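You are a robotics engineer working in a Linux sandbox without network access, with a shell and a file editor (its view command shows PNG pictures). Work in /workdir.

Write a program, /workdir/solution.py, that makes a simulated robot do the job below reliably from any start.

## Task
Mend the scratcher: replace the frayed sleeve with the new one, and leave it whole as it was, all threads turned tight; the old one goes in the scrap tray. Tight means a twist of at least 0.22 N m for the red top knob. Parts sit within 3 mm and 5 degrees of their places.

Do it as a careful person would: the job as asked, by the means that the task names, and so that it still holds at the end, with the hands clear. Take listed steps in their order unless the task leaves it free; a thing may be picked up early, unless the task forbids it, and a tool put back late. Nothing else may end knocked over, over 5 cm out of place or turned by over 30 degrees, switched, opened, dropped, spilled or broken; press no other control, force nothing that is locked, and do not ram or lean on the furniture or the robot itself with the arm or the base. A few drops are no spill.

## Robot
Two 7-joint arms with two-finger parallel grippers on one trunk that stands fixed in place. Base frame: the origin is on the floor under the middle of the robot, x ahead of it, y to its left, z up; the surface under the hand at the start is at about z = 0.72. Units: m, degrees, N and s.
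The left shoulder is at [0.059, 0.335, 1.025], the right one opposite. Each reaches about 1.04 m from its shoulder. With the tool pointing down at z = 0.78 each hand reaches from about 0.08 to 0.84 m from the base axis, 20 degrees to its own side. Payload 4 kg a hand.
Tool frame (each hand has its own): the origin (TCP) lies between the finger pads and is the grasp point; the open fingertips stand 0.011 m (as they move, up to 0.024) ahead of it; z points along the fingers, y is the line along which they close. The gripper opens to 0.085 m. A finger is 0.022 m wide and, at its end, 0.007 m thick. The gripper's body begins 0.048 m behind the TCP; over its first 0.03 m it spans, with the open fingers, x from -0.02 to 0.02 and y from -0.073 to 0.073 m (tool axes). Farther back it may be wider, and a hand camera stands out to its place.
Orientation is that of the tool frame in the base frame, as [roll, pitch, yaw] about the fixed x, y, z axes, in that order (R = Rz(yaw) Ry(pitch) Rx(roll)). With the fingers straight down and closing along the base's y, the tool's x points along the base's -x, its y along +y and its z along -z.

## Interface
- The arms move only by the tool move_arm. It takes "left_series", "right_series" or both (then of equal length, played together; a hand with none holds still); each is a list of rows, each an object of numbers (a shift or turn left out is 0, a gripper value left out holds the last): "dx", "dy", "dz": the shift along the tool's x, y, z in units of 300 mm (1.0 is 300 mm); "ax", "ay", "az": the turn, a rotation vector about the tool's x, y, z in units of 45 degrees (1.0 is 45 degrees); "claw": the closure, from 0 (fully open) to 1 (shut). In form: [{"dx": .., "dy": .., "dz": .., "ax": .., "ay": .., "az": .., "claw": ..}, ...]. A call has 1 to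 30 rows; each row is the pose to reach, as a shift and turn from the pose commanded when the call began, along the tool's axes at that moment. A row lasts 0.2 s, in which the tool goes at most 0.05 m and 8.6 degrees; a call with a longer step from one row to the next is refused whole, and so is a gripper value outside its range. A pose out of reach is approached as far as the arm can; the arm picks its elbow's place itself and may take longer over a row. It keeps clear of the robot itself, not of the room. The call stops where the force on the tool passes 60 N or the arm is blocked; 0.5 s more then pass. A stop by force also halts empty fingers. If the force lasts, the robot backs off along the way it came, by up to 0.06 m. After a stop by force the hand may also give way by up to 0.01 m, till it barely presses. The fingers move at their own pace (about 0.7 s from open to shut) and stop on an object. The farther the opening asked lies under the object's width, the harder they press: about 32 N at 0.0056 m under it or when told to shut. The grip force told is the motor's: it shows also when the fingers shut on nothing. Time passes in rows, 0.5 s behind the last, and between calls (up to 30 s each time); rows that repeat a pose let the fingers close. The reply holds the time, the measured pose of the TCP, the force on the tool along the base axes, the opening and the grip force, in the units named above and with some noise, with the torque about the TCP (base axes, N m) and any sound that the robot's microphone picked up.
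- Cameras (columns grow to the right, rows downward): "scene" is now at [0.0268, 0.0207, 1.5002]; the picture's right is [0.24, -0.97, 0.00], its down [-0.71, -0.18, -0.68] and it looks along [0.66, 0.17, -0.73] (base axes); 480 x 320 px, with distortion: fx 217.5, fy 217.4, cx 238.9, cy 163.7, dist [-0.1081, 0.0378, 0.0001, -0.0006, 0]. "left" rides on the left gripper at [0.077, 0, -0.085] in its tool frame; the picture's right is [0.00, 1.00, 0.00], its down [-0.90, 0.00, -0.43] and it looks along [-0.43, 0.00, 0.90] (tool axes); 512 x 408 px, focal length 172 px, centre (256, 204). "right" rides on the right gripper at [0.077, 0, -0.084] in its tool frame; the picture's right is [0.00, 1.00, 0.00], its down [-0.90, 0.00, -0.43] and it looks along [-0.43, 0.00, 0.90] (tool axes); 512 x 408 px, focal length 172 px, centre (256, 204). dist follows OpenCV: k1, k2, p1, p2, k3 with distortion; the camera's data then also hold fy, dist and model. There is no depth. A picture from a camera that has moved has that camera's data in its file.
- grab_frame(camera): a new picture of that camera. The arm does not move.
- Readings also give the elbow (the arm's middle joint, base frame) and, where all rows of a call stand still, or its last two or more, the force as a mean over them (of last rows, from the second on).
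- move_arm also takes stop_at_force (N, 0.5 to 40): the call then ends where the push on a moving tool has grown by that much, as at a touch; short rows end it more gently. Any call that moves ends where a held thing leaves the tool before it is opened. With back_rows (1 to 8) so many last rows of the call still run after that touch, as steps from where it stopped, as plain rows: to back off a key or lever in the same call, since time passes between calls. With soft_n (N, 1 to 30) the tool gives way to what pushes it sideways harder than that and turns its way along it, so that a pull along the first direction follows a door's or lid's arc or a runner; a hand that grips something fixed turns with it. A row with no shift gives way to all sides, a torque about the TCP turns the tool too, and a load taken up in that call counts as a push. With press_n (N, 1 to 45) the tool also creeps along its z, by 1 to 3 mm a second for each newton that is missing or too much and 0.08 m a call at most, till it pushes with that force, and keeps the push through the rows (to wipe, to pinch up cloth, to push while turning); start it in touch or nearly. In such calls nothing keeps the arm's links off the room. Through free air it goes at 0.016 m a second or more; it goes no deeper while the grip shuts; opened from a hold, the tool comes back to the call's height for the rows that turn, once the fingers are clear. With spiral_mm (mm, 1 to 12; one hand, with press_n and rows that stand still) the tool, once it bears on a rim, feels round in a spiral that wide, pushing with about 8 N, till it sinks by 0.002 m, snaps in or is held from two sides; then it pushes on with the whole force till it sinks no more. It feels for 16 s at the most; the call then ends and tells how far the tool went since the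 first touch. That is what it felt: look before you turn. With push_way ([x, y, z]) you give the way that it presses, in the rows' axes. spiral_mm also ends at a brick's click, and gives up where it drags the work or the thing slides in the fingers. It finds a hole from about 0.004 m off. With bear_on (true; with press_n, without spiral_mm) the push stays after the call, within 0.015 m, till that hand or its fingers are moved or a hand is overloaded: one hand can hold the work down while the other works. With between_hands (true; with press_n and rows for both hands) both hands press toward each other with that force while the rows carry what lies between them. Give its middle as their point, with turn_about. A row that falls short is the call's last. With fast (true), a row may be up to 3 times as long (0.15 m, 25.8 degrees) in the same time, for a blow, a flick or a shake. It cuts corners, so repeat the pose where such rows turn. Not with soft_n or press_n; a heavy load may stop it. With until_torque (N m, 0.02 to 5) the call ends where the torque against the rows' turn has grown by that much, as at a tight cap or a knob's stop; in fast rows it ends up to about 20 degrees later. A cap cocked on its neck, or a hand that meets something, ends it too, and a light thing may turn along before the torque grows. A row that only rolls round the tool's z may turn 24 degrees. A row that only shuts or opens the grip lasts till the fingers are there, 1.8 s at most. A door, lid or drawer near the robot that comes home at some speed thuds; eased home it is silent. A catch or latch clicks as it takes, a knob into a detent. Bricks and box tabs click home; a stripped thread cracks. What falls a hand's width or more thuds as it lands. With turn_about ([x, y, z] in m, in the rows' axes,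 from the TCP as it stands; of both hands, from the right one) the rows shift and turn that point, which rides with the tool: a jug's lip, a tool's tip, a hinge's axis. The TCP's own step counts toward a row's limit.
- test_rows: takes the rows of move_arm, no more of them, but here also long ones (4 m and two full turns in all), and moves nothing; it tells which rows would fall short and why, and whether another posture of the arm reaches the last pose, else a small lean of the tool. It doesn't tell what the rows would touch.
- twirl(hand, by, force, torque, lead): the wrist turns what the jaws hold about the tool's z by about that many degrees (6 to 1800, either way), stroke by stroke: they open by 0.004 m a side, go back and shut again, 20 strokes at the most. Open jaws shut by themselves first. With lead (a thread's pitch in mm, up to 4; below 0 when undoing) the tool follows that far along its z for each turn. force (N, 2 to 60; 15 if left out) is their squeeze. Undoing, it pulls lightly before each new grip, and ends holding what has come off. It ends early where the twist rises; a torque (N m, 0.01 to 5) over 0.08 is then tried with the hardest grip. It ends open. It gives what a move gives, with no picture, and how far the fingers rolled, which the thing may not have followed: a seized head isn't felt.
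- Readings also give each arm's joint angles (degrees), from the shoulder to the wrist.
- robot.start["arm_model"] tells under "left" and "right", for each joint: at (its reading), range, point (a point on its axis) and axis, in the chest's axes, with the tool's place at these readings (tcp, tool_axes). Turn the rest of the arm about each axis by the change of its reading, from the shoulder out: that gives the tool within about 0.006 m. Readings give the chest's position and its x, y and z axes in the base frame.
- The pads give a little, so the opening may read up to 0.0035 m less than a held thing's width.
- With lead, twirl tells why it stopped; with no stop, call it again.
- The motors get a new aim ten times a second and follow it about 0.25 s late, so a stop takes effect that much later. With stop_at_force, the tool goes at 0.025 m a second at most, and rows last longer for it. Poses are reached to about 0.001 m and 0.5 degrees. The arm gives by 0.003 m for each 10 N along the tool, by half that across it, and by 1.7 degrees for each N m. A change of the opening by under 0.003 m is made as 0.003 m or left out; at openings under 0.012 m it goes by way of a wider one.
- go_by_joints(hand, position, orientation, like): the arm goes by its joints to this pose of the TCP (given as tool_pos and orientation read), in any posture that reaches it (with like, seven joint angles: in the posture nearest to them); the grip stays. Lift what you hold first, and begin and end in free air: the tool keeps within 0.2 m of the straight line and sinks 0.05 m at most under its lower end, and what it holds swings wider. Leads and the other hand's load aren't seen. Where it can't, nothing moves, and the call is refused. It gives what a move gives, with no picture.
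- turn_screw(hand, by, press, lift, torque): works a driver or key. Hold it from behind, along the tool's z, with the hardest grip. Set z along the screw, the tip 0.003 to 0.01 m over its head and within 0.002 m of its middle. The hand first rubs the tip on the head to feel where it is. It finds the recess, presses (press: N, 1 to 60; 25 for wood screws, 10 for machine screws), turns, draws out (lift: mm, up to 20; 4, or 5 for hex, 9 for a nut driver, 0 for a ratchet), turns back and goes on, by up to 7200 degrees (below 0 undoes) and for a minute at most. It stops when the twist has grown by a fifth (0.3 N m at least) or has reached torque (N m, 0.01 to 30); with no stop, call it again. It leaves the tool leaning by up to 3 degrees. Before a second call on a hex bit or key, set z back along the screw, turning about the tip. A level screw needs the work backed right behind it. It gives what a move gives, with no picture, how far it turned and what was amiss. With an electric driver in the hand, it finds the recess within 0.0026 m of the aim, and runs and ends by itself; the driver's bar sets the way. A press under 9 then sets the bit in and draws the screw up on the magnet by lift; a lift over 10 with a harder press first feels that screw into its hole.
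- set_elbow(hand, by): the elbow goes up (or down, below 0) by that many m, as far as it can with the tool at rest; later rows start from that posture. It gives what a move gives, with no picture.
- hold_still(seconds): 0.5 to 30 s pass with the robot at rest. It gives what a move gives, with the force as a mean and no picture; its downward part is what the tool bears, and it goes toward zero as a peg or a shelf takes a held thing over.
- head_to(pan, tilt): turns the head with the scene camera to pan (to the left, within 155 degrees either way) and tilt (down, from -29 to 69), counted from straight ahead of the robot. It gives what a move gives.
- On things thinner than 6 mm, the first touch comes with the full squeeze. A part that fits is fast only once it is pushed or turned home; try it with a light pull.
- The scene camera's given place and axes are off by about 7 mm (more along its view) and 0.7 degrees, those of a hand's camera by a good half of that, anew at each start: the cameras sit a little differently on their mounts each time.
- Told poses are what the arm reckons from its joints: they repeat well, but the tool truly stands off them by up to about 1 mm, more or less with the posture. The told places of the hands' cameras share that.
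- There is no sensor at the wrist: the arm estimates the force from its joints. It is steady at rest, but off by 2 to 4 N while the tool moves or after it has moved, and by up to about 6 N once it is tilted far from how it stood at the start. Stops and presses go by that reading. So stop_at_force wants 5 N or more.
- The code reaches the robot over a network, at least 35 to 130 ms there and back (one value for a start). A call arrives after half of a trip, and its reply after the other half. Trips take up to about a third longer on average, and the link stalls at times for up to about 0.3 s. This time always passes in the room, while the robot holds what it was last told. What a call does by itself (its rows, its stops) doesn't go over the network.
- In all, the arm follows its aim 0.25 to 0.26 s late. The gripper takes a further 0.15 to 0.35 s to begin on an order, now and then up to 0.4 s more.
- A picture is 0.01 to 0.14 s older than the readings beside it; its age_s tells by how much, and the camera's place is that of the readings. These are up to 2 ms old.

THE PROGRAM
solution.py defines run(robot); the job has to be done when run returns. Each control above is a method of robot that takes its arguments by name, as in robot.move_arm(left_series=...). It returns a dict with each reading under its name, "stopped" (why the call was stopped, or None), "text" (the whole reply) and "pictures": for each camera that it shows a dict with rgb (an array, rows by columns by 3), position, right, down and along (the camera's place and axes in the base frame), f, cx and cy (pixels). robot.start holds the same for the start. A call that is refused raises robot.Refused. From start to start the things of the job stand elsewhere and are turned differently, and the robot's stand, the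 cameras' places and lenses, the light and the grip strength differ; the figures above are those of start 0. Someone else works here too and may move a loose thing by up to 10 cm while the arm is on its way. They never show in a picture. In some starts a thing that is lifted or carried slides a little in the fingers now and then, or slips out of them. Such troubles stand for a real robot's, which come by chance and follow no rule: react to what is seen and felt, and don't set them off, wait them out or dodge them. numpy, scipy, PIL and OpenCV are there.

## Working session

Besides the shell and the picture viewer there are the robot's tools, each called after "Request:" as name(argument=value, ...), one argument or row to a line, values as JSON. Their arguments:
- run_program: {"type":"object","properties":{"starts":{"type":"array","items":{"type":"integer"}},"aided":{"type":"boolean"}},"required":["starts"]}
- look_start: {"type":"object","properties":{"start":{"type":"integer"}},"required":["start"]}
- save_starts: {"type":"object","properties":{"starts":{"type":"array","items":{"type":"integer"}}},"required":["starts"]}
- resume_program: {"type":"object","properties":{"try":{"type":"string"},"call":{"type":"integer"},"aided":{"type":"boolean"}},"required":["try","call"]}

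Start 0 reads:
time: 0.0
left_tool_pos: [0.3961, 0.2352, 1.1204]
left_orientation: [-180.0, 0.1, 179.9]
left_contact_force: [0.0, 0.1, 0.1]
left_ft_torque: [-0.03, 0.02, 0.0]
left_grip_width: 0.0851
left_grasp_force: 0.1
left_joint angles: [-9.0, 6.1, -27.9, 87.1, 2.9, 87.4, 161.2]
left_elbow: [0.1, 0.343, 1.4431]
right_tool_pos: [0.4409, -0.132, 1.1237]
right_orientation: [179.9, 0.0, 180.0]
right_contact_force: [0.3, 0.3, -0.1]
right_ft_torque: [-0.04, 0.05, 0.01]
right_grip_width: 0.0851
right_grasp_force: 0.1
right_joint angles: [4.4, 18.9, -34.3, 72.7, 10.5, 91.4, 143.0]
right_elbow: [0.193, -0.3259, 1.4241]
chest position: [-0.0, -0.0, 1.0248]
chest axes: [[1.0, 0.0, 0.0], [0.0, 1.0, 0.0], [0.0, 0.0, 1.0]]
head pan, tilt: [14.0, 46.9]
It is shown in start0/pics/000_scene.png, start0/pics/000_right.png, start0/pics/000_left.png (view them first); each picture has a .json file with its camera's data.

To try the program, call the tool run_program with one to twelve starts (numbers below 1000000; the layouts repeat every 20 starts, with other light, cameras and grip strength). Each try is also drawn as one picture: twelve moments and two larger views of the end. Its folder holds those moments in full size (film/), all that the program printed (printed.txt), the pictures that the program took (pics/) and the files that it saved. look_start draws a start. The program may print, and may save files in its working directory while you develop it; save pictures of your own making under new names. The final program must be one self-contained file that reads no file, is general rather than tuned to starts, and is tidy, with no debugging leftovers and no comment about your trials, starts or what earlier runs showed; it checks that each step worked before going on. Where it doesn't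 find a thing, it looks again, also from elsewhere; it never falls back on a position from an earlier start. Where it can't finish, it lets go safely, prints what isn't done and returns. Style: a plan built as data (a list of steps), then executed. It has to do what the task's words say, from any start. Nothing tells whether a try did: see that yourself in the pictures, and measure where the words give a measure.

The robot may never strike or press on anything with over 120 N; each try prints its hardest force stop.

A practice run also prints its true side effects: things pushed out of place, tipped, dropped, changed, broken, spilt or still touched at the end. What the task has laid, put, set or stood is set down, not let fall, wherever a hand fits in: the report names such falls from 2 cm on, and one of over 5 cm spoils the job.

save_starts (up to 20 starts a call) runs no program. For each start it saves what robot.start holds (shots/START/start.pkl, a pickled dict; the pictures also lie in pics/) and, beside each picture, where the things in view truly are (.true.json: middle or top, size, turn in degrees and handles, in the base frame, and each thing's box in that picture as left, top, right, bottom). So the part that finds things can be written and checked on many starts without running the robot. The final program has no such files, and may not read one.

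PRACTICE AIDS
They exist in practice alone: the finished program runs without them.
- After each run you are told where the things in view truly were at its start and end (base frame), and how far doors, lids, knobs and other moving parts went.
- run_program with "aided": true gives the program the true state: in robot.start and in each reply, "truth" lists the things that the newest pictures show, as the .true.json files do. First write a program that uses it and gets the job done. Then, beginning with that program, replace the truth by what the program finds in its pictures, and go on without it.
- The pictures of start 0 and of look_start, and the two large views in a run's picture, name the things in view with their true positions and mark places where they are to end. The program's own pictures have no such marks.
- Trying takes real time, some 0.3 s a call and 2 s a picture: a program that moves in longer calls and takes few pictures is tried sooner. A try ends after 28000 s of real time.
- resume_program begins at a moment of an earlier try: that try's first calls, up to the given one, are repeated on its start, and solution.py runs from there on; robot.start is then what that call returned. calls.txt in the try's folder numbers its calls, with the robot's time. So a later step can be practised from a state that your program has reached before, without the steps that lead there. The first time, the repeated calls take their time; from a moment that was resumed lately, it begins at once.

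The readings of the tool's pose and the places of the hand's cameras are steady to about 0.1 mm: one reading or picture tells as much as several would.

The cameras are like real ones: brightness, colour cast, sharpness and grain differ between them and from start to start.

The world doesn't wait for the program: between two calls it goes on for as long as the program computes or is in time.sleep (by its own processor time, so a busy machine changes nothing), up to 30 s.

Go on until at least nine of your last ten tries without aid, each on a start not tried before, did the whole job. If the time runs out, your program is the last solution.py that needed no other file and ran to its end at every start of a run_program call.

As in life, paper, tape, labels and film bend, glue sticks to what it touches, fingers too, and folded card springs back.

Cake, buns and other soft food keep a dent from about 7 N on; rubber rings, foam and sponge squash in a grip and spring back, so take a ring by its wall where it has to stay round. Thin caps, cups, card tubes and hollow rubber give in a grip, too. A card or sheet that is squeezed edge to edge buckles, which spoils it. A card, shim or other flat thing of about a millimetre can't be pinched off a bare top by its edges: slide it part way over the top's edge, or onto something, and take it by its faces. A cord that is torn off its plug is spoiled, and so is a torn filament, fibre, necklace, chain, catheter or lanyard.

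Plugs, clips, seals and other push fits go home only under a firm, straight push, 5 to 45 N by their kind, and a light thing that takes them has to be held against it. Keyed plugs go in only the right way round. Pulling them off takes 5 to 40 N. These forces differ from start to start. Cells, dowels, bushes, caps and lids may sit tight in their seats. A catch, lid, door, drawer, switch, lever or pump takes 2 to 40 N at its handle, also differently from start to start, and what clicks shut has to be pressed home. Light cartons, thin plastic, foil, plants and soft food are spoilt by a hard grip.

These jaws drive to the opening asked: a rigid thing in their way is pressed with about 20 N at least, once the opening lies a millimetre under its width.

```bash
cd /workdir; ls -laR . | head -50; for f in start0/pics/*.json; do echo $f; cat $f; echo; done; nproc; free -g; python3 -c "import cv2, scipy, numpy; print(cv2.__version__, scipy.__version__, numpy.__version__)"; pip list 2>/dev/null
```

```text
.:
total 16
drwxr-xr-x  4 agent agent 4096 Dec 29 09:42 .
drwxr-xr-x 22 root  root  4096 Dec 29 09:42 ..
drwxr-xr-x  2 agent agent 4096 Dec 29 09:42 pics
drwxr-xr-x  3 agent agent 4096 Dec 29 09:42 start0

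./pics:
total 8
drwxr-xr-x 2 agent agent 4096 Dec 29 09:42 .
drwxr-xr-x 4 agent agent 4096 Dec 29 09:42 ..

./start0:
total 12
drwxr-xr-x 3 agent agent 4096 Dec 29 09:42 .
drwxr-xr-x 4 agent agent 4096 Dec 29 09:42 ..
drwxr-xr-x 2 agent agent 4096 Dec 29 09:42 pics

./start0/pics:
total 816
drwxr-xr-x 2 agent agent   4096 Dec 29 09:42 .
drwxr-xr-x 3 agent agent   4096 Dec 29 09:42 ..
-rw-r--r-- 1 agent agent    194 Jan  1  1970 000_left.json
-rw-r--r-- 1 agent agent 276764 Jan  1  1970 000_left.png
-rw-r--r-- 1 agent agent    194 Jan  1  1970 000_right.json
-rw-r--r-- 1 agent agent 316218 Jan  1  1970 000_right.png
-rw-r--r-- 1 agent agent    276 Jan  1  1970 000_scene.json
-rw-r--r-- 1 agent agent 216061 Jan  1  1970 000_scene.png
start0/pics/000_left.json
{"position": [0.3194, 0.2342, 1.2043], "right": [0.001, 1.0, 0.0002], "down": [0.9024, -0.001, 0.4309], "along": [0.4309, -0.0002, -0.9024], "f": 172.4, "cx": 256.0, "cy": 204.0, "age_s": 0.021}
start0/pics/000_right.json
{"position": [0.3639, -0.1313, 1.2077], "right": [0.0007, 1.0, 0.0006], "down": [0.903, -0.0009, 0.4296], "along": [0.4296, 0.0002, -0.903], "f": 172.4, "cx": 256.0, "cy": 204.0, "age_s": 0.013}
start0/pics/000_scene.json
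{"position": [0.0268, 0.0207, 1.5002], "right": [0.242, -0.9703, 0.0], "down": [-0.7081, -0.1766, -0.6837], "along": [0.6634, 0.1654, -0.7298], "f": 217.5, "cx": 238.9, "cy": 163.7, "fy": 217.4, "dist": [-0.1081, 0.0378, 0.0001, -0.0006, 0], "model": "radial", "age_s": 0.046}
2
               total        used        free      shared  buff/cache   available
Mem:               3           0           3           0           0           3
Swap:              0           0           0
4.12.0 1.16.1 2.3.5
```

View /workdir/start0/pics/000_scene.png

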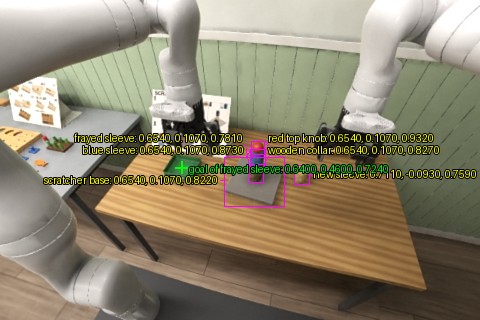

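View /workdir/start0/pics/000_right.png

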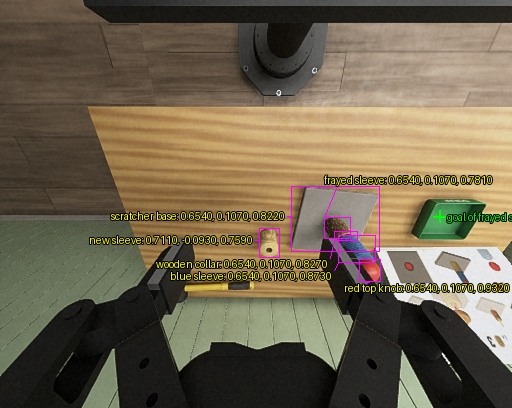

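View /workdir/start0/pics/000_left.png

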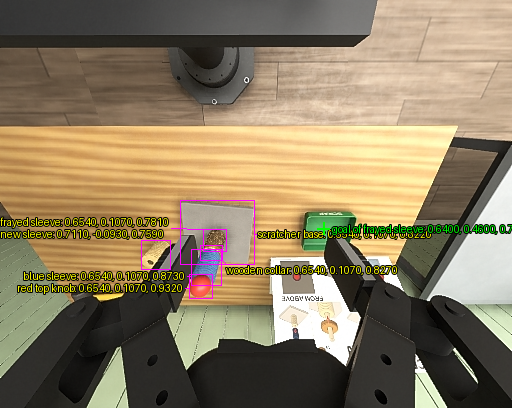

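Request:
save_starts(
  starts=[0,1,2,3,4,5,6,7,8,9,10,11,12,13,14,15,16,17,18,19],
)

```text
shots/0: start.pkl, pics/000_scene.true.json, pics/000_right.true.json, pics/000_left.true.json
shots/1: start.pkl, pics/000_scene.true.json, pics/000_right.true.json, pics/000_left.true.json
shots/2: start.pkl, pics/000_scene.true.json, pics/000_right.true.json, pics/000_left.true.json
shots/3: start.pkl, pics/000_scene.true.json, pics/000_right.true.json, pics/000_left.true.json
shots/4: start.pkl, pics/000_scene.true.json, pics/000_right.true.json, pics/000_left.true.json
shots/5: start.pkl, pics/000_scene.true.json, pics/000_right.true.json, pics/000_left.true.json
shots/6: start.pkl, pics/000_scene.true.json, pics/000_right.true.json, pics/000_left.true.json
shots/7: start.pkl, pics/000_scene.true.json, pics/000_right.true.json, pics/000_left.true.json
shots/8: start.pkl, pics/000_scene.true.json, pics/000_right.true.json, pics/000_left.true.json
shots/9: start.pkl, pics/000_scene.true.json, pics/000_right.true.json, pics/000_left.true.json
shots/10: start.pkl, pics/000_scene.true.json, pics/000_right.true.json, pics/000_left.true.json
shots/11: start.pkl, pics/000_scene.true.json, pics/000_right.true.json, pics/000_left.true.json
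shots/12: start.pkl, pics/000_scene.true.json, pics/000_right.true.json, pics/000_left.true.json
shots/13: start.pkl, pics/000_scene.true.json, pics/000_right.true.json, pics/000_left.true.json
shots/14: start.pkl, pics/000_scene.true.json, pics/000_right.true.json, pics/000_left.true.json
shots/15: start.pkl, pics/000_scene.true.json, pics/000_right.true.json, pics/000_left.true.json
shots/16: start.pkl, pics/000_scene.true.json, pics/000_right.true.json, pics/000_left.true.json
shots/17: start.pkl, pics/000_scene.true.json, pics/000_right.true.json, pics/000_left.true.json
shots/18: start.pkl, pics/000_scene.true.json, pics/000_right.true.json, pics/000_left.true.json
shots/19: start.pkl, pics/000_scene.true.json, pics/000_right.true.json, pics/000_left.true.json
```

```bash
cd /workdir; ls shots/0 shots/0/pics; cat shots/0/pics/000_scene.true.json; echo; python3 -c "
import pickle
s=pickle.load(open('shots/0/start.pkl','rb'))
for k,v in s.items():
    if k=='pictures':
        for c,p in v.items(): print(c,{a:(b if a!='rgb' else b.shape) for a,b in p.items()})
    else: print(k,':',v)
"
```

```text
shots/0:
pics
start.pkl

shots/0/pics:
000_left.json
000_left.png
000_left.true.json
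000_right.json
000_right.png
000_right.true.json
000_scene.json
000_scene.png
000_scene.true.json
{"time_s": 0.0, "things": [{"name": "scratcher base", "centre": [0.654, 0.107, 0.822], "size": [0.22, 0.22, 0.204], "yaw": -96.0, "tilt": 0, "foot_top_z": [0.72, 0.924], "box": [224, 157, 284, 206]}, {"name": "new sleeve", "centre": [0.711, -0.093, 0.759], "size": [0.056, 0.056, 0.078], "yaw": 14.0, "tilt": 0, "foot_top_z": [0.72, 0.798], "box": [294, 165, 309, 184]}, {"name": "wooden collar", "centre": [0.654, 0.107, 0.827], "size": [0.06, 0.06, 0.014], "yaw": -96.0, "tilt": 0, "foot_top_z": [0.82, 0.834], "box": [250, 164, 264, 171]}, {"name": "blue sleeve", "centre": [0.654, 0.107, 0.873], "size": [0.056, 0.056, 0.078], "yaw": -96.0, "tilt": 0, "foot_top_z": [0.834, 0.912], "box": [250, 149, 265, 168]}, {"name": "red top knob", "centre": [0.654, 0.107, 0.932], "size": [0.048, 0.048, 0.039], "yaw": -96.0, "tilt": 0, "foot_top_z": [0.912, 0.951], "box": [251, 141, 264, 154]}, {"name": "frayed sleeve", "centre": [0.654, 0.107, 0.781], "size": [0.056, 0.056, 0.078], "yaw": -96.0, "tilt": 0, "foot_top_z": [0.742, 0.82], "box": [249, 168, 263, 182]}, {"name": "claw scrap", "top": [0.64, 0.46, 0.724], "size": [0.144, 0.124], "yaw": -90.0}]}
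stopped : None
text : time: 0.0
left_tool_pos: [0.3961, 0.2352, 1.1204]
left_orientation: [-180.0, 0.1, 179.9]
left_contact_force: [0.0, 0.1, 0.1]
left_ft_torque: [-0.03, 0.02, 0.0]
left_grip_width: 0.0851
left_grasp_force: 0.1
left_joint angles: [-9.0, 6.1, -27.9, 87.1, 2.9, 87.4, 161.2]
left_elbow: [0.1, 0.343, 1.4431]
right_tool_pos: [0.4409, -0.132, 1.1237]
right_orientation: [179.9, 0.0, 180.0]
right_contact_force: [0.3, 0.3, -0.1]
right_ft_torque: [-0.04, 0.05, 0.01]
right_grip_width: 0.0851
right_grasp_force: 0.1
right_joint angles: [4.4, 18.9, -34.3, 72.7, 10.5, 91.4, 143.0]
right_elbow: [0.193, -0.3259, 1.4241]
chest position: [-0.0, -0.0, 1.0248]
chest axes: [[1.0, 0.0, 0.0], [0.0, 1.0, 0.0], [0.0, 0.0, 1.0]]
head pan, tilt: [14.0, 46.9]
time : 0.0
left_tool_pos : [0.3961, 0.2352, 1.1204]
left_orientation : [-180.0, 0.1, 179.9]
left_contact_force : [0.0, 0.1, 0.1]
left_ft_torque : [-0.03, 0.02, 0.0]
left_grip_width : 0.0851
left_grasp_force : 0.1
left_joint angles : [-9.0, 6.1, -27.9, 87.1, 2.9, 87.4, 161.2]
left_elbow : [0.1, 0.343, 1.4431]
right_tool_pos : [0.4409, -0.132, 1.1237]
right_orientation : [179.9, 0.0, 180.0]
right_contact_force : [0.3, 0.3, -0.1]
right_ft_torque : [-0.04, 0.05, 0.01]
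right_grip_width : 0.0851
right_grasp_force : 0.1
right_joint angles : [4.4, 18.9, -34.3, 72.7, 10.5, 91.4, 143.0]
right_elbow : [0.193, -0.3259, 1.4241]
chest position : [-0.0, -0.0, 1.0248]
chest axes : [[1.0, 0.0, 0.0], [0.0, 1.0, 0.0], [0.0, 0.0, 1.0]]
head pan, tilt : [14.0, 46.9]
scene {'position': array([0.0268, 0.0207, 1.5002]), 'right': array([ 0.242 , -0.9703,  0.    ]), 'down': array([-0.7081, -0.1766, -0.6837]), 'along': array([ 0.6634,  0.1654, -0.7298]), 'f': 217.5, 'cx': 238.9, 'cy': 163.7, 'fy': 217.4, 'dist': array([-1.081e-01,  3.780e-02,  1.000e-04, -6.000e-04,  0.000e+00]), 'model': 'radial', 'age_s': 0.046, 'rgb': (320, 480, 3)}
right {'position': array([ 0.3639, -0.1313,  1.2077]), 'right': array([7.e-04, 1.e+00, 6.e-04]), 'down': array([ 9.030e-01, -9.000e-04,  4.296e-01]), 'along': array([ 4.296e-01,  2.000e-04, -9.030e-01]), 'f': 172.4, 'cx': 256.0, 'cy': 204.0, 'age_s': 0.013, 'rgb': (408, 512, 3)}
left {'position': array([0.3194, 0.2342, 1.2043]), 'right': array([1.e-03, 1.e+00, 2.e-04]), 'down': array([ 0.9024, -0.001 ,  0.4309]), 'along': array([ 4.309e-01, -2.000e-04, -9.024e-01]), 'f': 172.4, 'cx': 256.0, 'cy': 204.0, 'age_s': 0.021, 'rgb': (408, 512, 3)}
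arm_model : {'left': {'at': [-9.04, 6.1, -27.86, 87.15, 2.93, 87.35, 161.24], 'range': [[-175.0, 175.0], [-126.0, 126.0], [-175.0, 175.0], [2.0, 145.0], [-175.0, 175.0], [-117.0, 117.0], [-175.0, 175.0]], 'point': [[0.06, 0.33, -0.1284], [0.0592, 0.3353, 0.0], [0.0802, 0.3451, 0.2092], [0.1003, 0.3426, 0.4187], [0.2953, 0.2694, 0.4098], [0.3954, 0.2351, 0.4051], [0.3958, 0.2351, 0.2376]], 'axis': [[0.0, 0.0, -1.0], [-0.1571, 0.9876, 0.0], [0.1049, 0.0167, 0.9943], [0.32, 0.9461, -0.0497], [0.9456, -0.3222, -0.0443], [0.3225, 0.9466, 0.0014], [0.0023, 0.0007, -1.0]], 'slides': [False, False, False, False, False, False, False], 'tcp': [0.3961, 0.2352, 0.0956], 'tool_axes': [[-1.0, 0.0011, -0.0023], [0.0011, 1.0, 0.0007], [0.0023, 0.0007, -1.0]]}, 'right': {'at': [4.39, 18.93, -34.27, 72.68, 10.5, 91.4, 143.04], 'range': [[-175.0, 175.0], [-126.0, 126.0], [-175.0, 175.0], [2.0, 145.0], [-175.0, 175.0], [-117.0, 117.0], [-175.0, 175.0]], 'point': [[0.06, -0.33, -0.1284], [0.0604, -0.3354, 0.0], [0.129, -0.3365, 0.199], [0.1932, -0.3263, 0.3992], [0.356, -0.1961, 0.4057], [0.4406, -0.1324, 0.4084], [0.4406, -0.132, 0.2409]], 'axis': [[0.0, 0.0, 1.0], [-0.0765, 0.9971, 0.0], [-0.3235, -0.0248, -0.9459], [-0.5943, 0.7832, 0.1827], [-0.7992, -0.6005, -0.0257], [-0.6007, 0.7995, 0.0005], [-0.0007, -0.0012, 1.0]], 'slides': [False, False, False, False, False, False, False], 'tcp': [0.4407, -0.1319, 0.0989], 'tool_axes': [[-1.0, 0.0006, -0.0007], [0.0006, 1.0, 0.0012], [0.0007, 0.0012, -1.0]]}}
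```

```bash
cd /workdir; python3 -c "
import pickle,json
for i in range(20):
    s=pickle.load(open(f'shots/{i}/start.pkl','rb'))
    print('---',i,s['left_tool_pos'],s['right_tool_pos'],s['left_orientation'],s['right_orientation'],s['head pan, tilt'],s['chest position'])
    T={}
    for c in ['scene','left','right']:
        for t in json.load(open(f'shots/{i}/pics/000_{c}.true.json'))['things']: T[t['name']]=t
    for n,t in sorted(T.items()): print('   ',n,t.get('centre',t.get('top')),t['size'],t['yaw'],t.get('foot_top_z'))
"
python3 -c "
import cv2,numpy as np
for c in ['scene','left','right']:
    ims=[cv2.imread(f'shots/{i}/pics/000_{c}.png') for i in range(20)]
    for k in range(2):
        sub=ims[k*10:k*10+10]+[ims[0]*0]*2
        cv2.imwrite(f'pics/m_{c}{k}.png',np.vstack([np.hstack(sub[r*3:r*3+3]) for r in range(4)]))
"
```

```text
--- 0 [0.3961, 0.2352, 1.1204] [0.4409, -0.132, 1.1237] [-180.0, 0.1, 179.9] [179.9, 0.0, 180.0] [14.0, 46.9] [-0.0, -0.0, 1.0248]
    blue sleeve [0.654, 0.107, 0.873] [0.056, 0.056, 0.078] -96.0 [0.834, 0.912]
    claw scrap [0.64, 0.46, 0.724] [0.144, 0.124] -90.0 None
    frayed sleeve [0.654, 0.107, 0.781] [0.056, 0.056, 0.078] -96.0 [0.742, 0.82]
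    new sleeve [0.711, -0.093, 0.759] [0.056, 0.056, 0.078] 14.0 [0.72, 0.798]
    red top knob [0.654, 0.107, 0.932] [0.048, 0.048, 0.039] -96.0 [0.912, 0.951]
    scratcher base [0.654, 0.107, 0.822] [0.22, 0.22, 0.204] -96.0 [0.72, 0.924]
    wooden collar [0.654, 0.107, 0.827] [0.06, 0.06, 0.014] -96.0 [0.82, 0.834]
--- 1 [0.3699, 0.0706, 1.1768] [0.3875, -0.247, 1.1546] [179.9, -0.1, -179.8] [-180.0, 0.0, -179.9] [5.2, 52.3] [0.0, 0.0001, 1.0247]
    blue sleeve [0.586, -0.154, 0.873] [0.056, 0.056, 0.078] -93.0 [0.834, 0.912]
    claw scrap [0.59, 0.31, 0.724] [0.144, 0.124] -90.0 None
    frayed sleeve [0.586, -0.154, 0.781] [0.056, 0.056, 0.078] -93.0 [0.742, 0.82]
    new sleeve [0.77, -0.335, 0.759] [0.056, 0.056, 0.078] -7.0 [0.72, 0.798]
    red top knob [0.586, -0.154, 0.932] [0.048, 0.048, 0.039] -93.0 [0.912, 0.951]
    scratcher base [0.586, -0.154, 0.822] [0.22, 0.22, 0.204] -93.0 [0.72, 0.924]
    wooden collar [0.586, -0.154, 0.827] [0.06, 0.06, 0.014] -93.0 [0.82, 0.834]
--- 2 [0.4428, 0.123, 1.0686] [0.3447, -0.1499, 1.179] [-180.0, 0.0, -180.0] [180.0, 0.0, -179.9] [-11.6, 47.5] [0.0001, -0.0001, 1.0247]
    blue sleeve [0.594, -0.037, 0.873] [0.056, 0.056, 0.078] -147.0 [0.834, 0.912]
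    claw scrap [0.69, 0.31, 0.724] [0.144, 0.124] -90.0 None
    frayed sleeve [0.594, -0.037, 0.781] [0.056, 0.056, 0.078] -147.0 [0.742, 0.82]
    new sleeve [0.764, -0.548, 0.759] [0.056, 0.056, 0.078] -162.0 [0.72, 0.798]
    red top knob [0.594, -0.037, 0.932] [0.048, 0.048, 0.039] -147.0 [0.912, 0.951]
    scratcher base [0.594, -0.037, 0.822] [0.22, 0.22, 0.204] -147.0 [0.72, 0.924]
    wooden collar [0.594, -0.037, 0.827] [0.06, 0.06, 0.014] -147.0 [0.82, 0.834]
--- 3 [0.3656, 0.0886, 1.1563] [0.4201, -0.1868, 1.1505] [180.0, 0.0, -179.9] [180.0, -0.1, -179.9] [8.9, 54.6] [0.0001, -0.0001, 1.0246]
    blue sleeve [0.552, -0.104, 0.873] [0.056, 0.056, 0.078] -76.0 [0.834, 0.912]
    claw scrap [0.64, 0.36, 0.724] [0.144, 0.124] -90.0 None
    frayed sleeve [0.552, -0.104, 0.781] [0.056, 0.056, 0.078] -76.0 [0.742, 0.82]
    new sleeve [0.8, -0.128, 0.759] [0.056, 0.056, 0.078] 134.0 [0.72, 0.798]
    red top knob [0.552, -0.104, 0.932] [0.048, 0.048, 0.039] -76.0 [0.912, 0.951]
    scratcher base [0.552, -0.104, 0.822] [0.22, 0.22, 0.204] -76.0 [0.72, 0.924]
    wooden collar [0.552, -0.104, 0.827] [0.06, 0.06, 0.014] -76.0 [0.82, 0.834]
--- 4 [0.3694, 0.0709, 1.1726] [0.386, -0.2499, 1.1387] [180.0, 0.0, -180.0] [-180.0, -0.1, -180.0] [-0.7, 53.1] [0.0, 0.0002, 1.0248]
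    blue sleeve [0.535, -0.084, 0.873] [0.056, 0.056, 0.078] -69.0 [0.834, 0.912]
    claw scrap [0.64, 0.36, 0.724] [0.144, 0.124] -90.0 None
    frayed sleeve [0.535, -0.084, 0.781] [0.056, 0.056, 0.078] -69.0 [0.742, 0.82]
    new sleeve [0.682, -0.448, 0.759] [0.056, 0.056, 0.078] -54.0 [0.72, 0.798]
    red top knob [0.535, -0.084, 0.932] [0.048, 0.048, 0.039] -69.0 [0.912, 0.951]
    scratcher base [0.535, -0.084, 0.822] [0.22, 0.22, 0.204] -69.0 [0.72, 0.924]
    wooden collar [0.535, -0.084, 0.827] [0.06, 0.06, 0.014] -69.0 [0.82, 0.834]
--- 5 [0.3438, 0.1524, 1.1856] [0.4079, -0.2119, 1.1689] [180.0, 0.0, 180.0] [179.9, 0.1, 180.0] [-2.4, 46.8] [-0.0001, -0.0002, 1.025]
    blue sleeve [0.647, -0.076, 0.873] [0.056, 0.056, 0.078] -145.0 [0.834, 0.912]
    claw scrap [0.69, 0.41, 0.724] [0.144, 0.124] -90.0 None
    frayed sleeve [0.647, -0.076, 0.781] [0.056, 0.056, 0.078] -145.0 [0.742, 0.82]
    new sleeve [0.52, -0.327, 0.759] [0.056, 0.056, 0.078] 1.0 [0.72, 0.798]
    red top knob [0.647, -0.076, 0.932] [0.048, 0.048, 0.039] -145.0 [0.912, 0.951]
    scratcher base [0.647, -0.076, 0.822] [0.22, 0.22, 0.204] -145.0 [0.72, 0.924]
    wooden collar [0.647, -0.076, 0.827] [0.06, 0.06, 0.014] -145.0 [0.82, 0.834]
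--- 6 [0.3648, 0.0935, 1.139] [0.4087, -0.2104, 1.1037] [-180.0, 0.0, -179.9] [-180.0, 0.0, -179.9] [4.5, 51.7] [-0.0001, 0.0002, 1.0249]
    blue sleeve [0.555, -0.111, 0.873] [0.056, 0.056, 0.078] -101.0 [0.834, 0.912]
    claw scrap [0.69, 0.41, 0.724] [0.144, 0.124] -90.0 None
    frayed sleeve [0.555, -0.111, 0.781] [0.056, 0.056, 0.078] -101.0 [0.742, 0.82]
    new sleeve [0.757, 0.017, 0.759] [0.056, 0.056, 0.078] 32.0 [0.72, 0.798]
    red top knob [0.555, -0.111, 0.932] [0.048, 0.048, 0.039] -101.0 [0.912, 0.951]
    scratcher base [0.555, -0.111, 0.822] [0.22, 0.22, 0.204] -101.0 [0.72, 0.924]
    wooden collar [0.555, -0.111, 0.827] [0.06, 0.06, 0.014] -101.0 [0.82, 0.834]
--- 7 [0.3887, 0.2482, 1.1312] [0.431, -0.1592, 1.1004] [-179.9, 0.1, -179.9] [179.9, 0.0, -179.9] [5.3, 55.5] [0.0, -0.0001, 1.0249]
    blue sleeve [0.482, 0.044, 0.873] [0.056, 0.056, 0.078] -50.0 [0.834, 0.912]
    claw scrap [0.59, 0.41, 0.724] [0.144, 0.124] -90.0 None
    frayed sleeve [0.482, 0.044, 0.781] [0.056, 0.056, 0.078] -50.0 [0.742, 0.82]
    new sleeve [0.718, -0.238, 0.759] [0.056, 0.056, 0.078] 133.0 [0.72, 0.798]
    red top knob [0.482, 0.044, 0.932] [0.048, 0.048, 0.039] -50.0 [0.912, 0.951]
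    scratcher base [0.482, 0.044, 0.822] [0.22, 0.22, 0.204] -50.0 [0.72, 0.924]
    wooden collar [0.482, 0.044, 0.827] [0.06, 0.06, 0.014] -50.0 [0.82, 0.834]
--- 8 [0.4451, 0.1149, 1.1171] [0.3932, -0.2382, 1.1531] [-180.0, 0.0, -179.9] [-180.0, 0.0, -179.9] [5.0, 55.1] [-0.0001, -0.0, 1.0248]
    blue sleeve [0.487, -0.046, 0.873] [0.056, 0.056, 0.078] -134.0 [0.834, 0.912]
    claw scrap [0.54, 0.36, 0.724] [0.144, 0.124] -90.0 None
    frayed sleeve [0.487, -0.046, 0.781] [0.056, 0.056, 0.078] -134.0 [0.742, 0.82]
    new sleeve [0.44, -0.286, 0.759] [0.056, 0.056, 0.078] -7.0 [0.72, 0.798]
    red top knob [0.487, -0.046, 0.932] [0.048, 0.048, 0.039] -134.0 [0.912, 0.951]
    scratcher base [0.487, -0.046, 0.822] [0.22, 0.22, 0.204] -134.0 [0.72, 0.924]
    wooden collar [0.487, -0.046, 0.827] [0.06, 0.06, 0.014] -134.0 [0.82, 0.834]
--- 9 [0.3591, 0.287, 1.1989] [0.3705, -0.0649, 1.1623] [-179.9, -0.1, 180.0] [180.0, 0.0, 180.0] [14.7, 49.0] [-0.0, -0.0001, 1.0248]
    blue sleeve [0.596, 0.137, 0.873] [0.056, 0.056, 0.078] -55.0 [0.834, 0.912]
    claw scrap [0.64, 0.41, 0.724] [0.144, 0.124] -90.0 None
    frayed sleeve [0.596, 0.137, 0.781] [0.056, 0.056, 0.078] -55.0 [0.742, 0.82]
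    new sleeve [0.628, -0.206, 0.759] [0.056, 0.056, 0.078] 15.0 [0.72, 0.798]
    red top knob [0.596, 0.137, 0.932] [0.048, 0.048, 0.039] -55.0 [0.912, 0.951]
    scratcher base [0.596, 0.137, 0.822] [0.22, 0.22, 0.204] -55.0 [0.72, 0.924]
    wooden collar [0.596, 0.137, 0.827] [0.06, 0.06, 0.014] -55.0 [0.82, 0.834]
--- 10 [0.3815, 0.2573, 1.127] [0.4474, -0.1062, 1.0957] [-180.0, 0.1, -179.9] [-180.0, 0.0, -180.0] [11.6, 48.5] [-0.0002, -0.0001, 1.0248]
    blue sleeve [0.618, 0.13, 0.873] [0.056, 0.056, 0.078] -110.0 [0.834, 0.912]
    claw scrap [0.69, 0.41, 0.724] [0.144, 0.124] -90.0 None
    frayed sleeve [0.618, 0.13, 0.781] [0.056, 0.056, 0.078] -110.0 [0.742, 0.82]
    new sleeve [0.695, -0.127, 0.759] [0.056, 0.056, 0.078] 23.0 [0.72, 0.798]
    red top knob [0.618, 0.13, 0.932] [0.048, 0.048, 0.039] -110.0 [0.912, 0.951]
    scratcher base [0.618, 0.13, 0.822] [0.22, 0.22, 0.204] -110.0 [0.72, 0.924]
    wooden collar [0.618, 0.13, 0.827] [0.06, 0.06, 0.014] -110.0 [0.82, 0.834]
--- 11 [0.4353, 0.1484, 1.0972] [0.4109, -0.206, 1.1253] [180.0, 0.0, -179.9] [180.0, 0.0, 180.0] [-1.5, 51.3] [-0.0001, 0.0, 1.0247]
    blue sleeve [0.568, -0.001, 0.873] [0.056, 0.056, 0.078] -112.0 [0.834, 0.912]
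    claw scrap [0.59, 0.36, 0.724] [0.144, 0.124] -90.0 None
    frayed sleeve [0.568, -0.001, 0.781] [0.056, 0.056, 0.078] -112.0 [0.742, 0.82]
    new sleeve [0.515, -0.267, 0.759] [0.056, 0.056, 0.078] -67.0 [0.72, 0.798]
    red top knob [0.568, -0.001, 0.932] [0.048, 0.048, 0.039] -112.0 [0.912, 0.951]
    scratcher base [0.568, -0.001, 0.822] [0.22, 0.22, 0.204] -112.0 [0.72, 0.924]
    wooden collar [0.568, -0.001, 0.827] [0.06, 0.06, 0.014] -112.0 [0.82, 0.834]
--- 12 [0.5427, 0.0257, 1.0935] [0.4646, -0.4449, 1.0897] [-180.0, 0.0, 180.0] [179.9, -0.1, -179.9] [-7.1, 60.8] [-0.0002, -0.0001, 1.0248]
    blue sleeve [0.355, -0.129, 0.873] [0.056, 0.056, 0.078] -88.0 [0.834, 0.912]
    claw scrap [0.49, 0.31, 0.724] [0.144, 0.124] -90.0 None
    frayed sleeve [0.355, -0.129, 0.781] [0.056, 0.056, 0.078] -88.0 [0.742, 0.82]
    leaflet [0.719, 0.232, 0.853] [0.42, 0.193, 0.265] -78.0 [0.72, 0.985]
    new sleeve [0.457, -0.381, 0.759] [0.056, 0.056, 0.078] 128.0 [0.72, 0.798]
    red top knob [0.355, -0.129, 0.932] [0.048, 0.048, 0.039] -88.0 [0.912, 0.951]
    scratcher base [0.355, -0.129, 0.822] [0.22, 0.22, 0.204] -88.0 [0.72, 0.924]
    wooden collar [0.355, -0.129, 0.827] [0.06, 0.06, 0.014] -88.0 [0.82, 0.834]
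--- 13 [0.4494, 0.0989, 1.0696] [0.3289, -0.1826, 1.1872] [-179.9, 0.0, -180.0] [-180.0, 0.0, -179.9] [3.0, 58.8] [-0.0001, -0.0, 1.0248]
    blue sleeve [0.419, -0.061, 0.873] [0.056, 0.056, 0.078] -87.0 [0.834, 0.912]
    claw scrap [0.49, 0.36, 0.724] [0.144, 0.124] -90.0 None
    frayed sleeve [0.419, -0.061, 0.781] [0.056, 0.056, 0.078] -87.0 [0.742, 0.82]
    leaflet [0.702, 0.294, 0.853] [0.42, 0.193, 0.265] -83.0 [0.72, 0.985]
    new sleeve [0.46, -0.343, 0.759] [0.056, 0.056, 0.078] -13.0 [0.72, 0.798]
    red top knob [0.419, -0.061, 0.932] [0.048, 0.048, 0.039] -87.0 [0.912, 0.951]
    scrap tray [0.49, 0.36, 0.737] [0.15, 0.13, 0.035] -90.0 [0.72, 0.755]
    scratcher base [0.419, -0.061, 0.822] [0.22, 0.22, 0.204] -87.0 [0.72, 0.924]
    wooden collar [0.419, -0.061, 0.827] [0.06, 0.06, 0.014] -87.0 [0.82, 0.834]
--- 14 [0.3258, 0.1881, 1.1925] [0.358, -0.1156, 1.1627] [180.0, 0.0, -179.9] [179.9, 0.0, 180.0] [21.1, 60.2] [-0.0001, 0.0, 1.0248]
    blue sleeve [0.522, 0.073, 0.873] [0.056, 0.056, 0.078] -101.0 [0.834, 0.912]
    claw scrap [0.59, 0.41, 0.724] [0.144, 0.124] -90.0 None
    frayed sleeve [0.522, 0.073, 0.781] [0.056, 0.056, 0.078] -101.0 [0.742, 0.82]
    new sleeve [0.631, -0.199, 0.759] [0.056, 0.056, 0.078] -71.0 [0.72, 0.798]
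    red top knob [0.522, 0.073, 0.932] [0.048, 0.048, 0.039] -101.0 [0.912, 0.951]
    scratcher base [0.522, 0.073, 0.822] [0.22, 0.22, 0.204] -101.0 [0.72, 0.924]
    wooden collar [0.522, 0.073, 0.827] [0.06, 0.06, 0.014] -101.0 [0.82, 0.834]
--- 15 [0.5417, 0.0373, 1.1124] [0.4641, -0.4217, 1.1022] [-180.0, 0.0, 180.0] [180.0, 0.0, 180.0] [-13.3, 52.1] [-0.0001, -0.0, 1.0248]
    blue sleeve [0.529, -0.207, 0.873] [0.056, 0.056, 0.078] -120.0 [0.834, 0.912]
    claw scrap [0.64, 0.26, 0.724] [0.144, 0.124] -90.0 None
    frayed sleeve [0.529, -0.207, 0.781] [0.056, 0.056, 0.078] -120.0 [0.742, 0.82]
    new sleeve [0.647, -0.495, 0.759] [0.056, 0.056, 0.078] 70.0 [0.72, 0.798]
    red top knob [0.529, -0.207, 0.932] [0.048, 0.048, 0.039] -120.0 [0.912, 0.951]
    scratcher base [0.529, -0.207, 0.822] [0.22, 0.22, 0.204] -120.0 [0.72, 0.924]
    wooden collar [0.529, -0.207, 0.827] [0.06, 0.06, 0.014] -120.0 [0.82, 0.834]
--- 16 [0.4552, 0.0629, 1.1069] [0.3652, -0.2791, 1.1871] [-179.9, -0.2, 180.0] [180.0, 0.0, -179.9] [-22.5, 58.6] [-0.0001, -0.0001, 1.0247]
    blue sleeve [0.471, -0.083, 0.873] [0.056, 0.056, 0.078] -16.0 [0.834, 0.912]
    claw scrap [0.54, 0.26, 0.724] [0.144, 0.124] -90.0 None
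    frayed sleeve [0.471, -0.083, 0.781] [0.056, 0.056, 0.078] -16.0 [0.742, 0.82]
    new sleeve [0.517, -0.539, 0.759] [0.056, 0.056, 0.078] -23.0 [0.72, 0.798]
    red top knob [0.471, -0.083, 0.932] [0.048, 0.048, 0.039] -16.0 [0.912, 0.951]
    scrap tray [0.54, 0.26, 0.737] [0.15, 0.13, 0.035] -90.0 [0.72, 0.755]
    scratcher base [0.471, -0.083, 0.822] [0.22, 0.22, 0.204] -16.0 [0.72, 0.924]
    wooden collar [0.471, -0.083, 0.827] [0.06, 0.06, 0.014] -16.0 [0.82, 0.834]
--- 17 [0.3556, 0.1221, 1.1575] [0.4039, -0.2198, 1.1414] [179.9, -0.1, -179.9] [-180.0, 0.1, -179.9] [10.0, 60.1] [-0.0001, 0.0001, 1.0248]
    blue sleeve [0.467, -0.044, 0.873] [0.056, 0.056, 0.078] -46.0 [0.834, 0.912]
    claw scrap [0.54, 0.36, 0.724] [0.144, 0.124] -90.0 None
    frayed sleeve [0.467, -0.044, 0.781] [0.056, 0.056, 0.078] -46.0 [0.742, 0.82]
    new sleeve [0.585, -0.305, 0.759] [0.056, 0.056, 0.078] 83.0 [0.72, 0.798]
    red top knob [0.467, -0.044, 0.932] [0.048, 0.048, 0.039] -46.0 [0.912, 0.951]
    scratcher base [0.467, -0.044, 0.822] [0.22, 0.22, 0.204] -46.0 [0.72, 0.924]
    wooden collar [0.467, -0.044, 0.827] [0.06, 0.06, 0.014] -46.0 [0.82, 0.834]
--- 18 [0.4487, 0.0969, 1.1119] [0.4117, -0.2048, 1.1262] [-180.0, 0.0, 179.9] [180.0, 0.1, 180.0] [2.1, 50.7] [0.0001, -0.0, 1.0248]
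    blue sleeve [0.596, -0.11, 0.873] [0.056, 0.056, 0.078] -27.0 [0.834, 0.912]
    claw scrap [0.64, 0.31, 0.724] [0.144, 0.124] -90.0 None
    frayed sleeve [0.596, -0.11, 0.781] [0.056, 0.056, 0.078] -27.0 [0.742, 0.82]
    new sleeve [0.709, -0.358, 0.759] [0.056, 0.056, 0.078] 139.0 [0.72, 0.798]
    red top knob [0.596, -0.11, 0.932] [0.048, 0.048, 0.039] -27.0 [0.912, 0.951]
    scratcher base [0.596, -0.11, 0.822] [0.22, 0.22, 0.204] -27.0 [0.72, 0.924]
    wooden collar [0.596, -0.11, 0.827] [0.06, 0.06, 0.014] -27.0 [0.82, 0.834]
--- 19 [0.3641, 0.0942, 1.1649] [0.4145, -0.1993, 1.121] [-180.0, 0.0, -179.9] [179.9, 0.1, -179.9] [4.3, 46.6] [0.0002, 0.0, 1.0246]
    blue sleeve [0.682, -0.061, 0.873] [0.056, 0.056, 0.078] -13.0 [0.834, 0.912]
    claw scrap [0.64, 0.36, 0.724] [0.144, 0.124] -90.0 None
    frayed sleeve [0.682, -0.061, 0.781] [0.056, 0.056, 0.078] -13.0 [0.742, 0.82]
    new sleeve [0.755, -0.272, 0.759] [0.056, 0.056, 0.078] 109.0 [0.72, 0.798]
    red top knob [0.682, -0.061, 0.932] [0.048, 0.048, 0.039] -13.0 [0.912, 0.951]
    scratcher base [0.682, -0.061, 0.822] [0.22, 0.22, 0.204] -13.0 [0.72, 0.924]
    wooden collar [0.682, -0.061, 0.827] [0.06, 0.06, 0.014] -13.0 [0.82, 0.834]
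```

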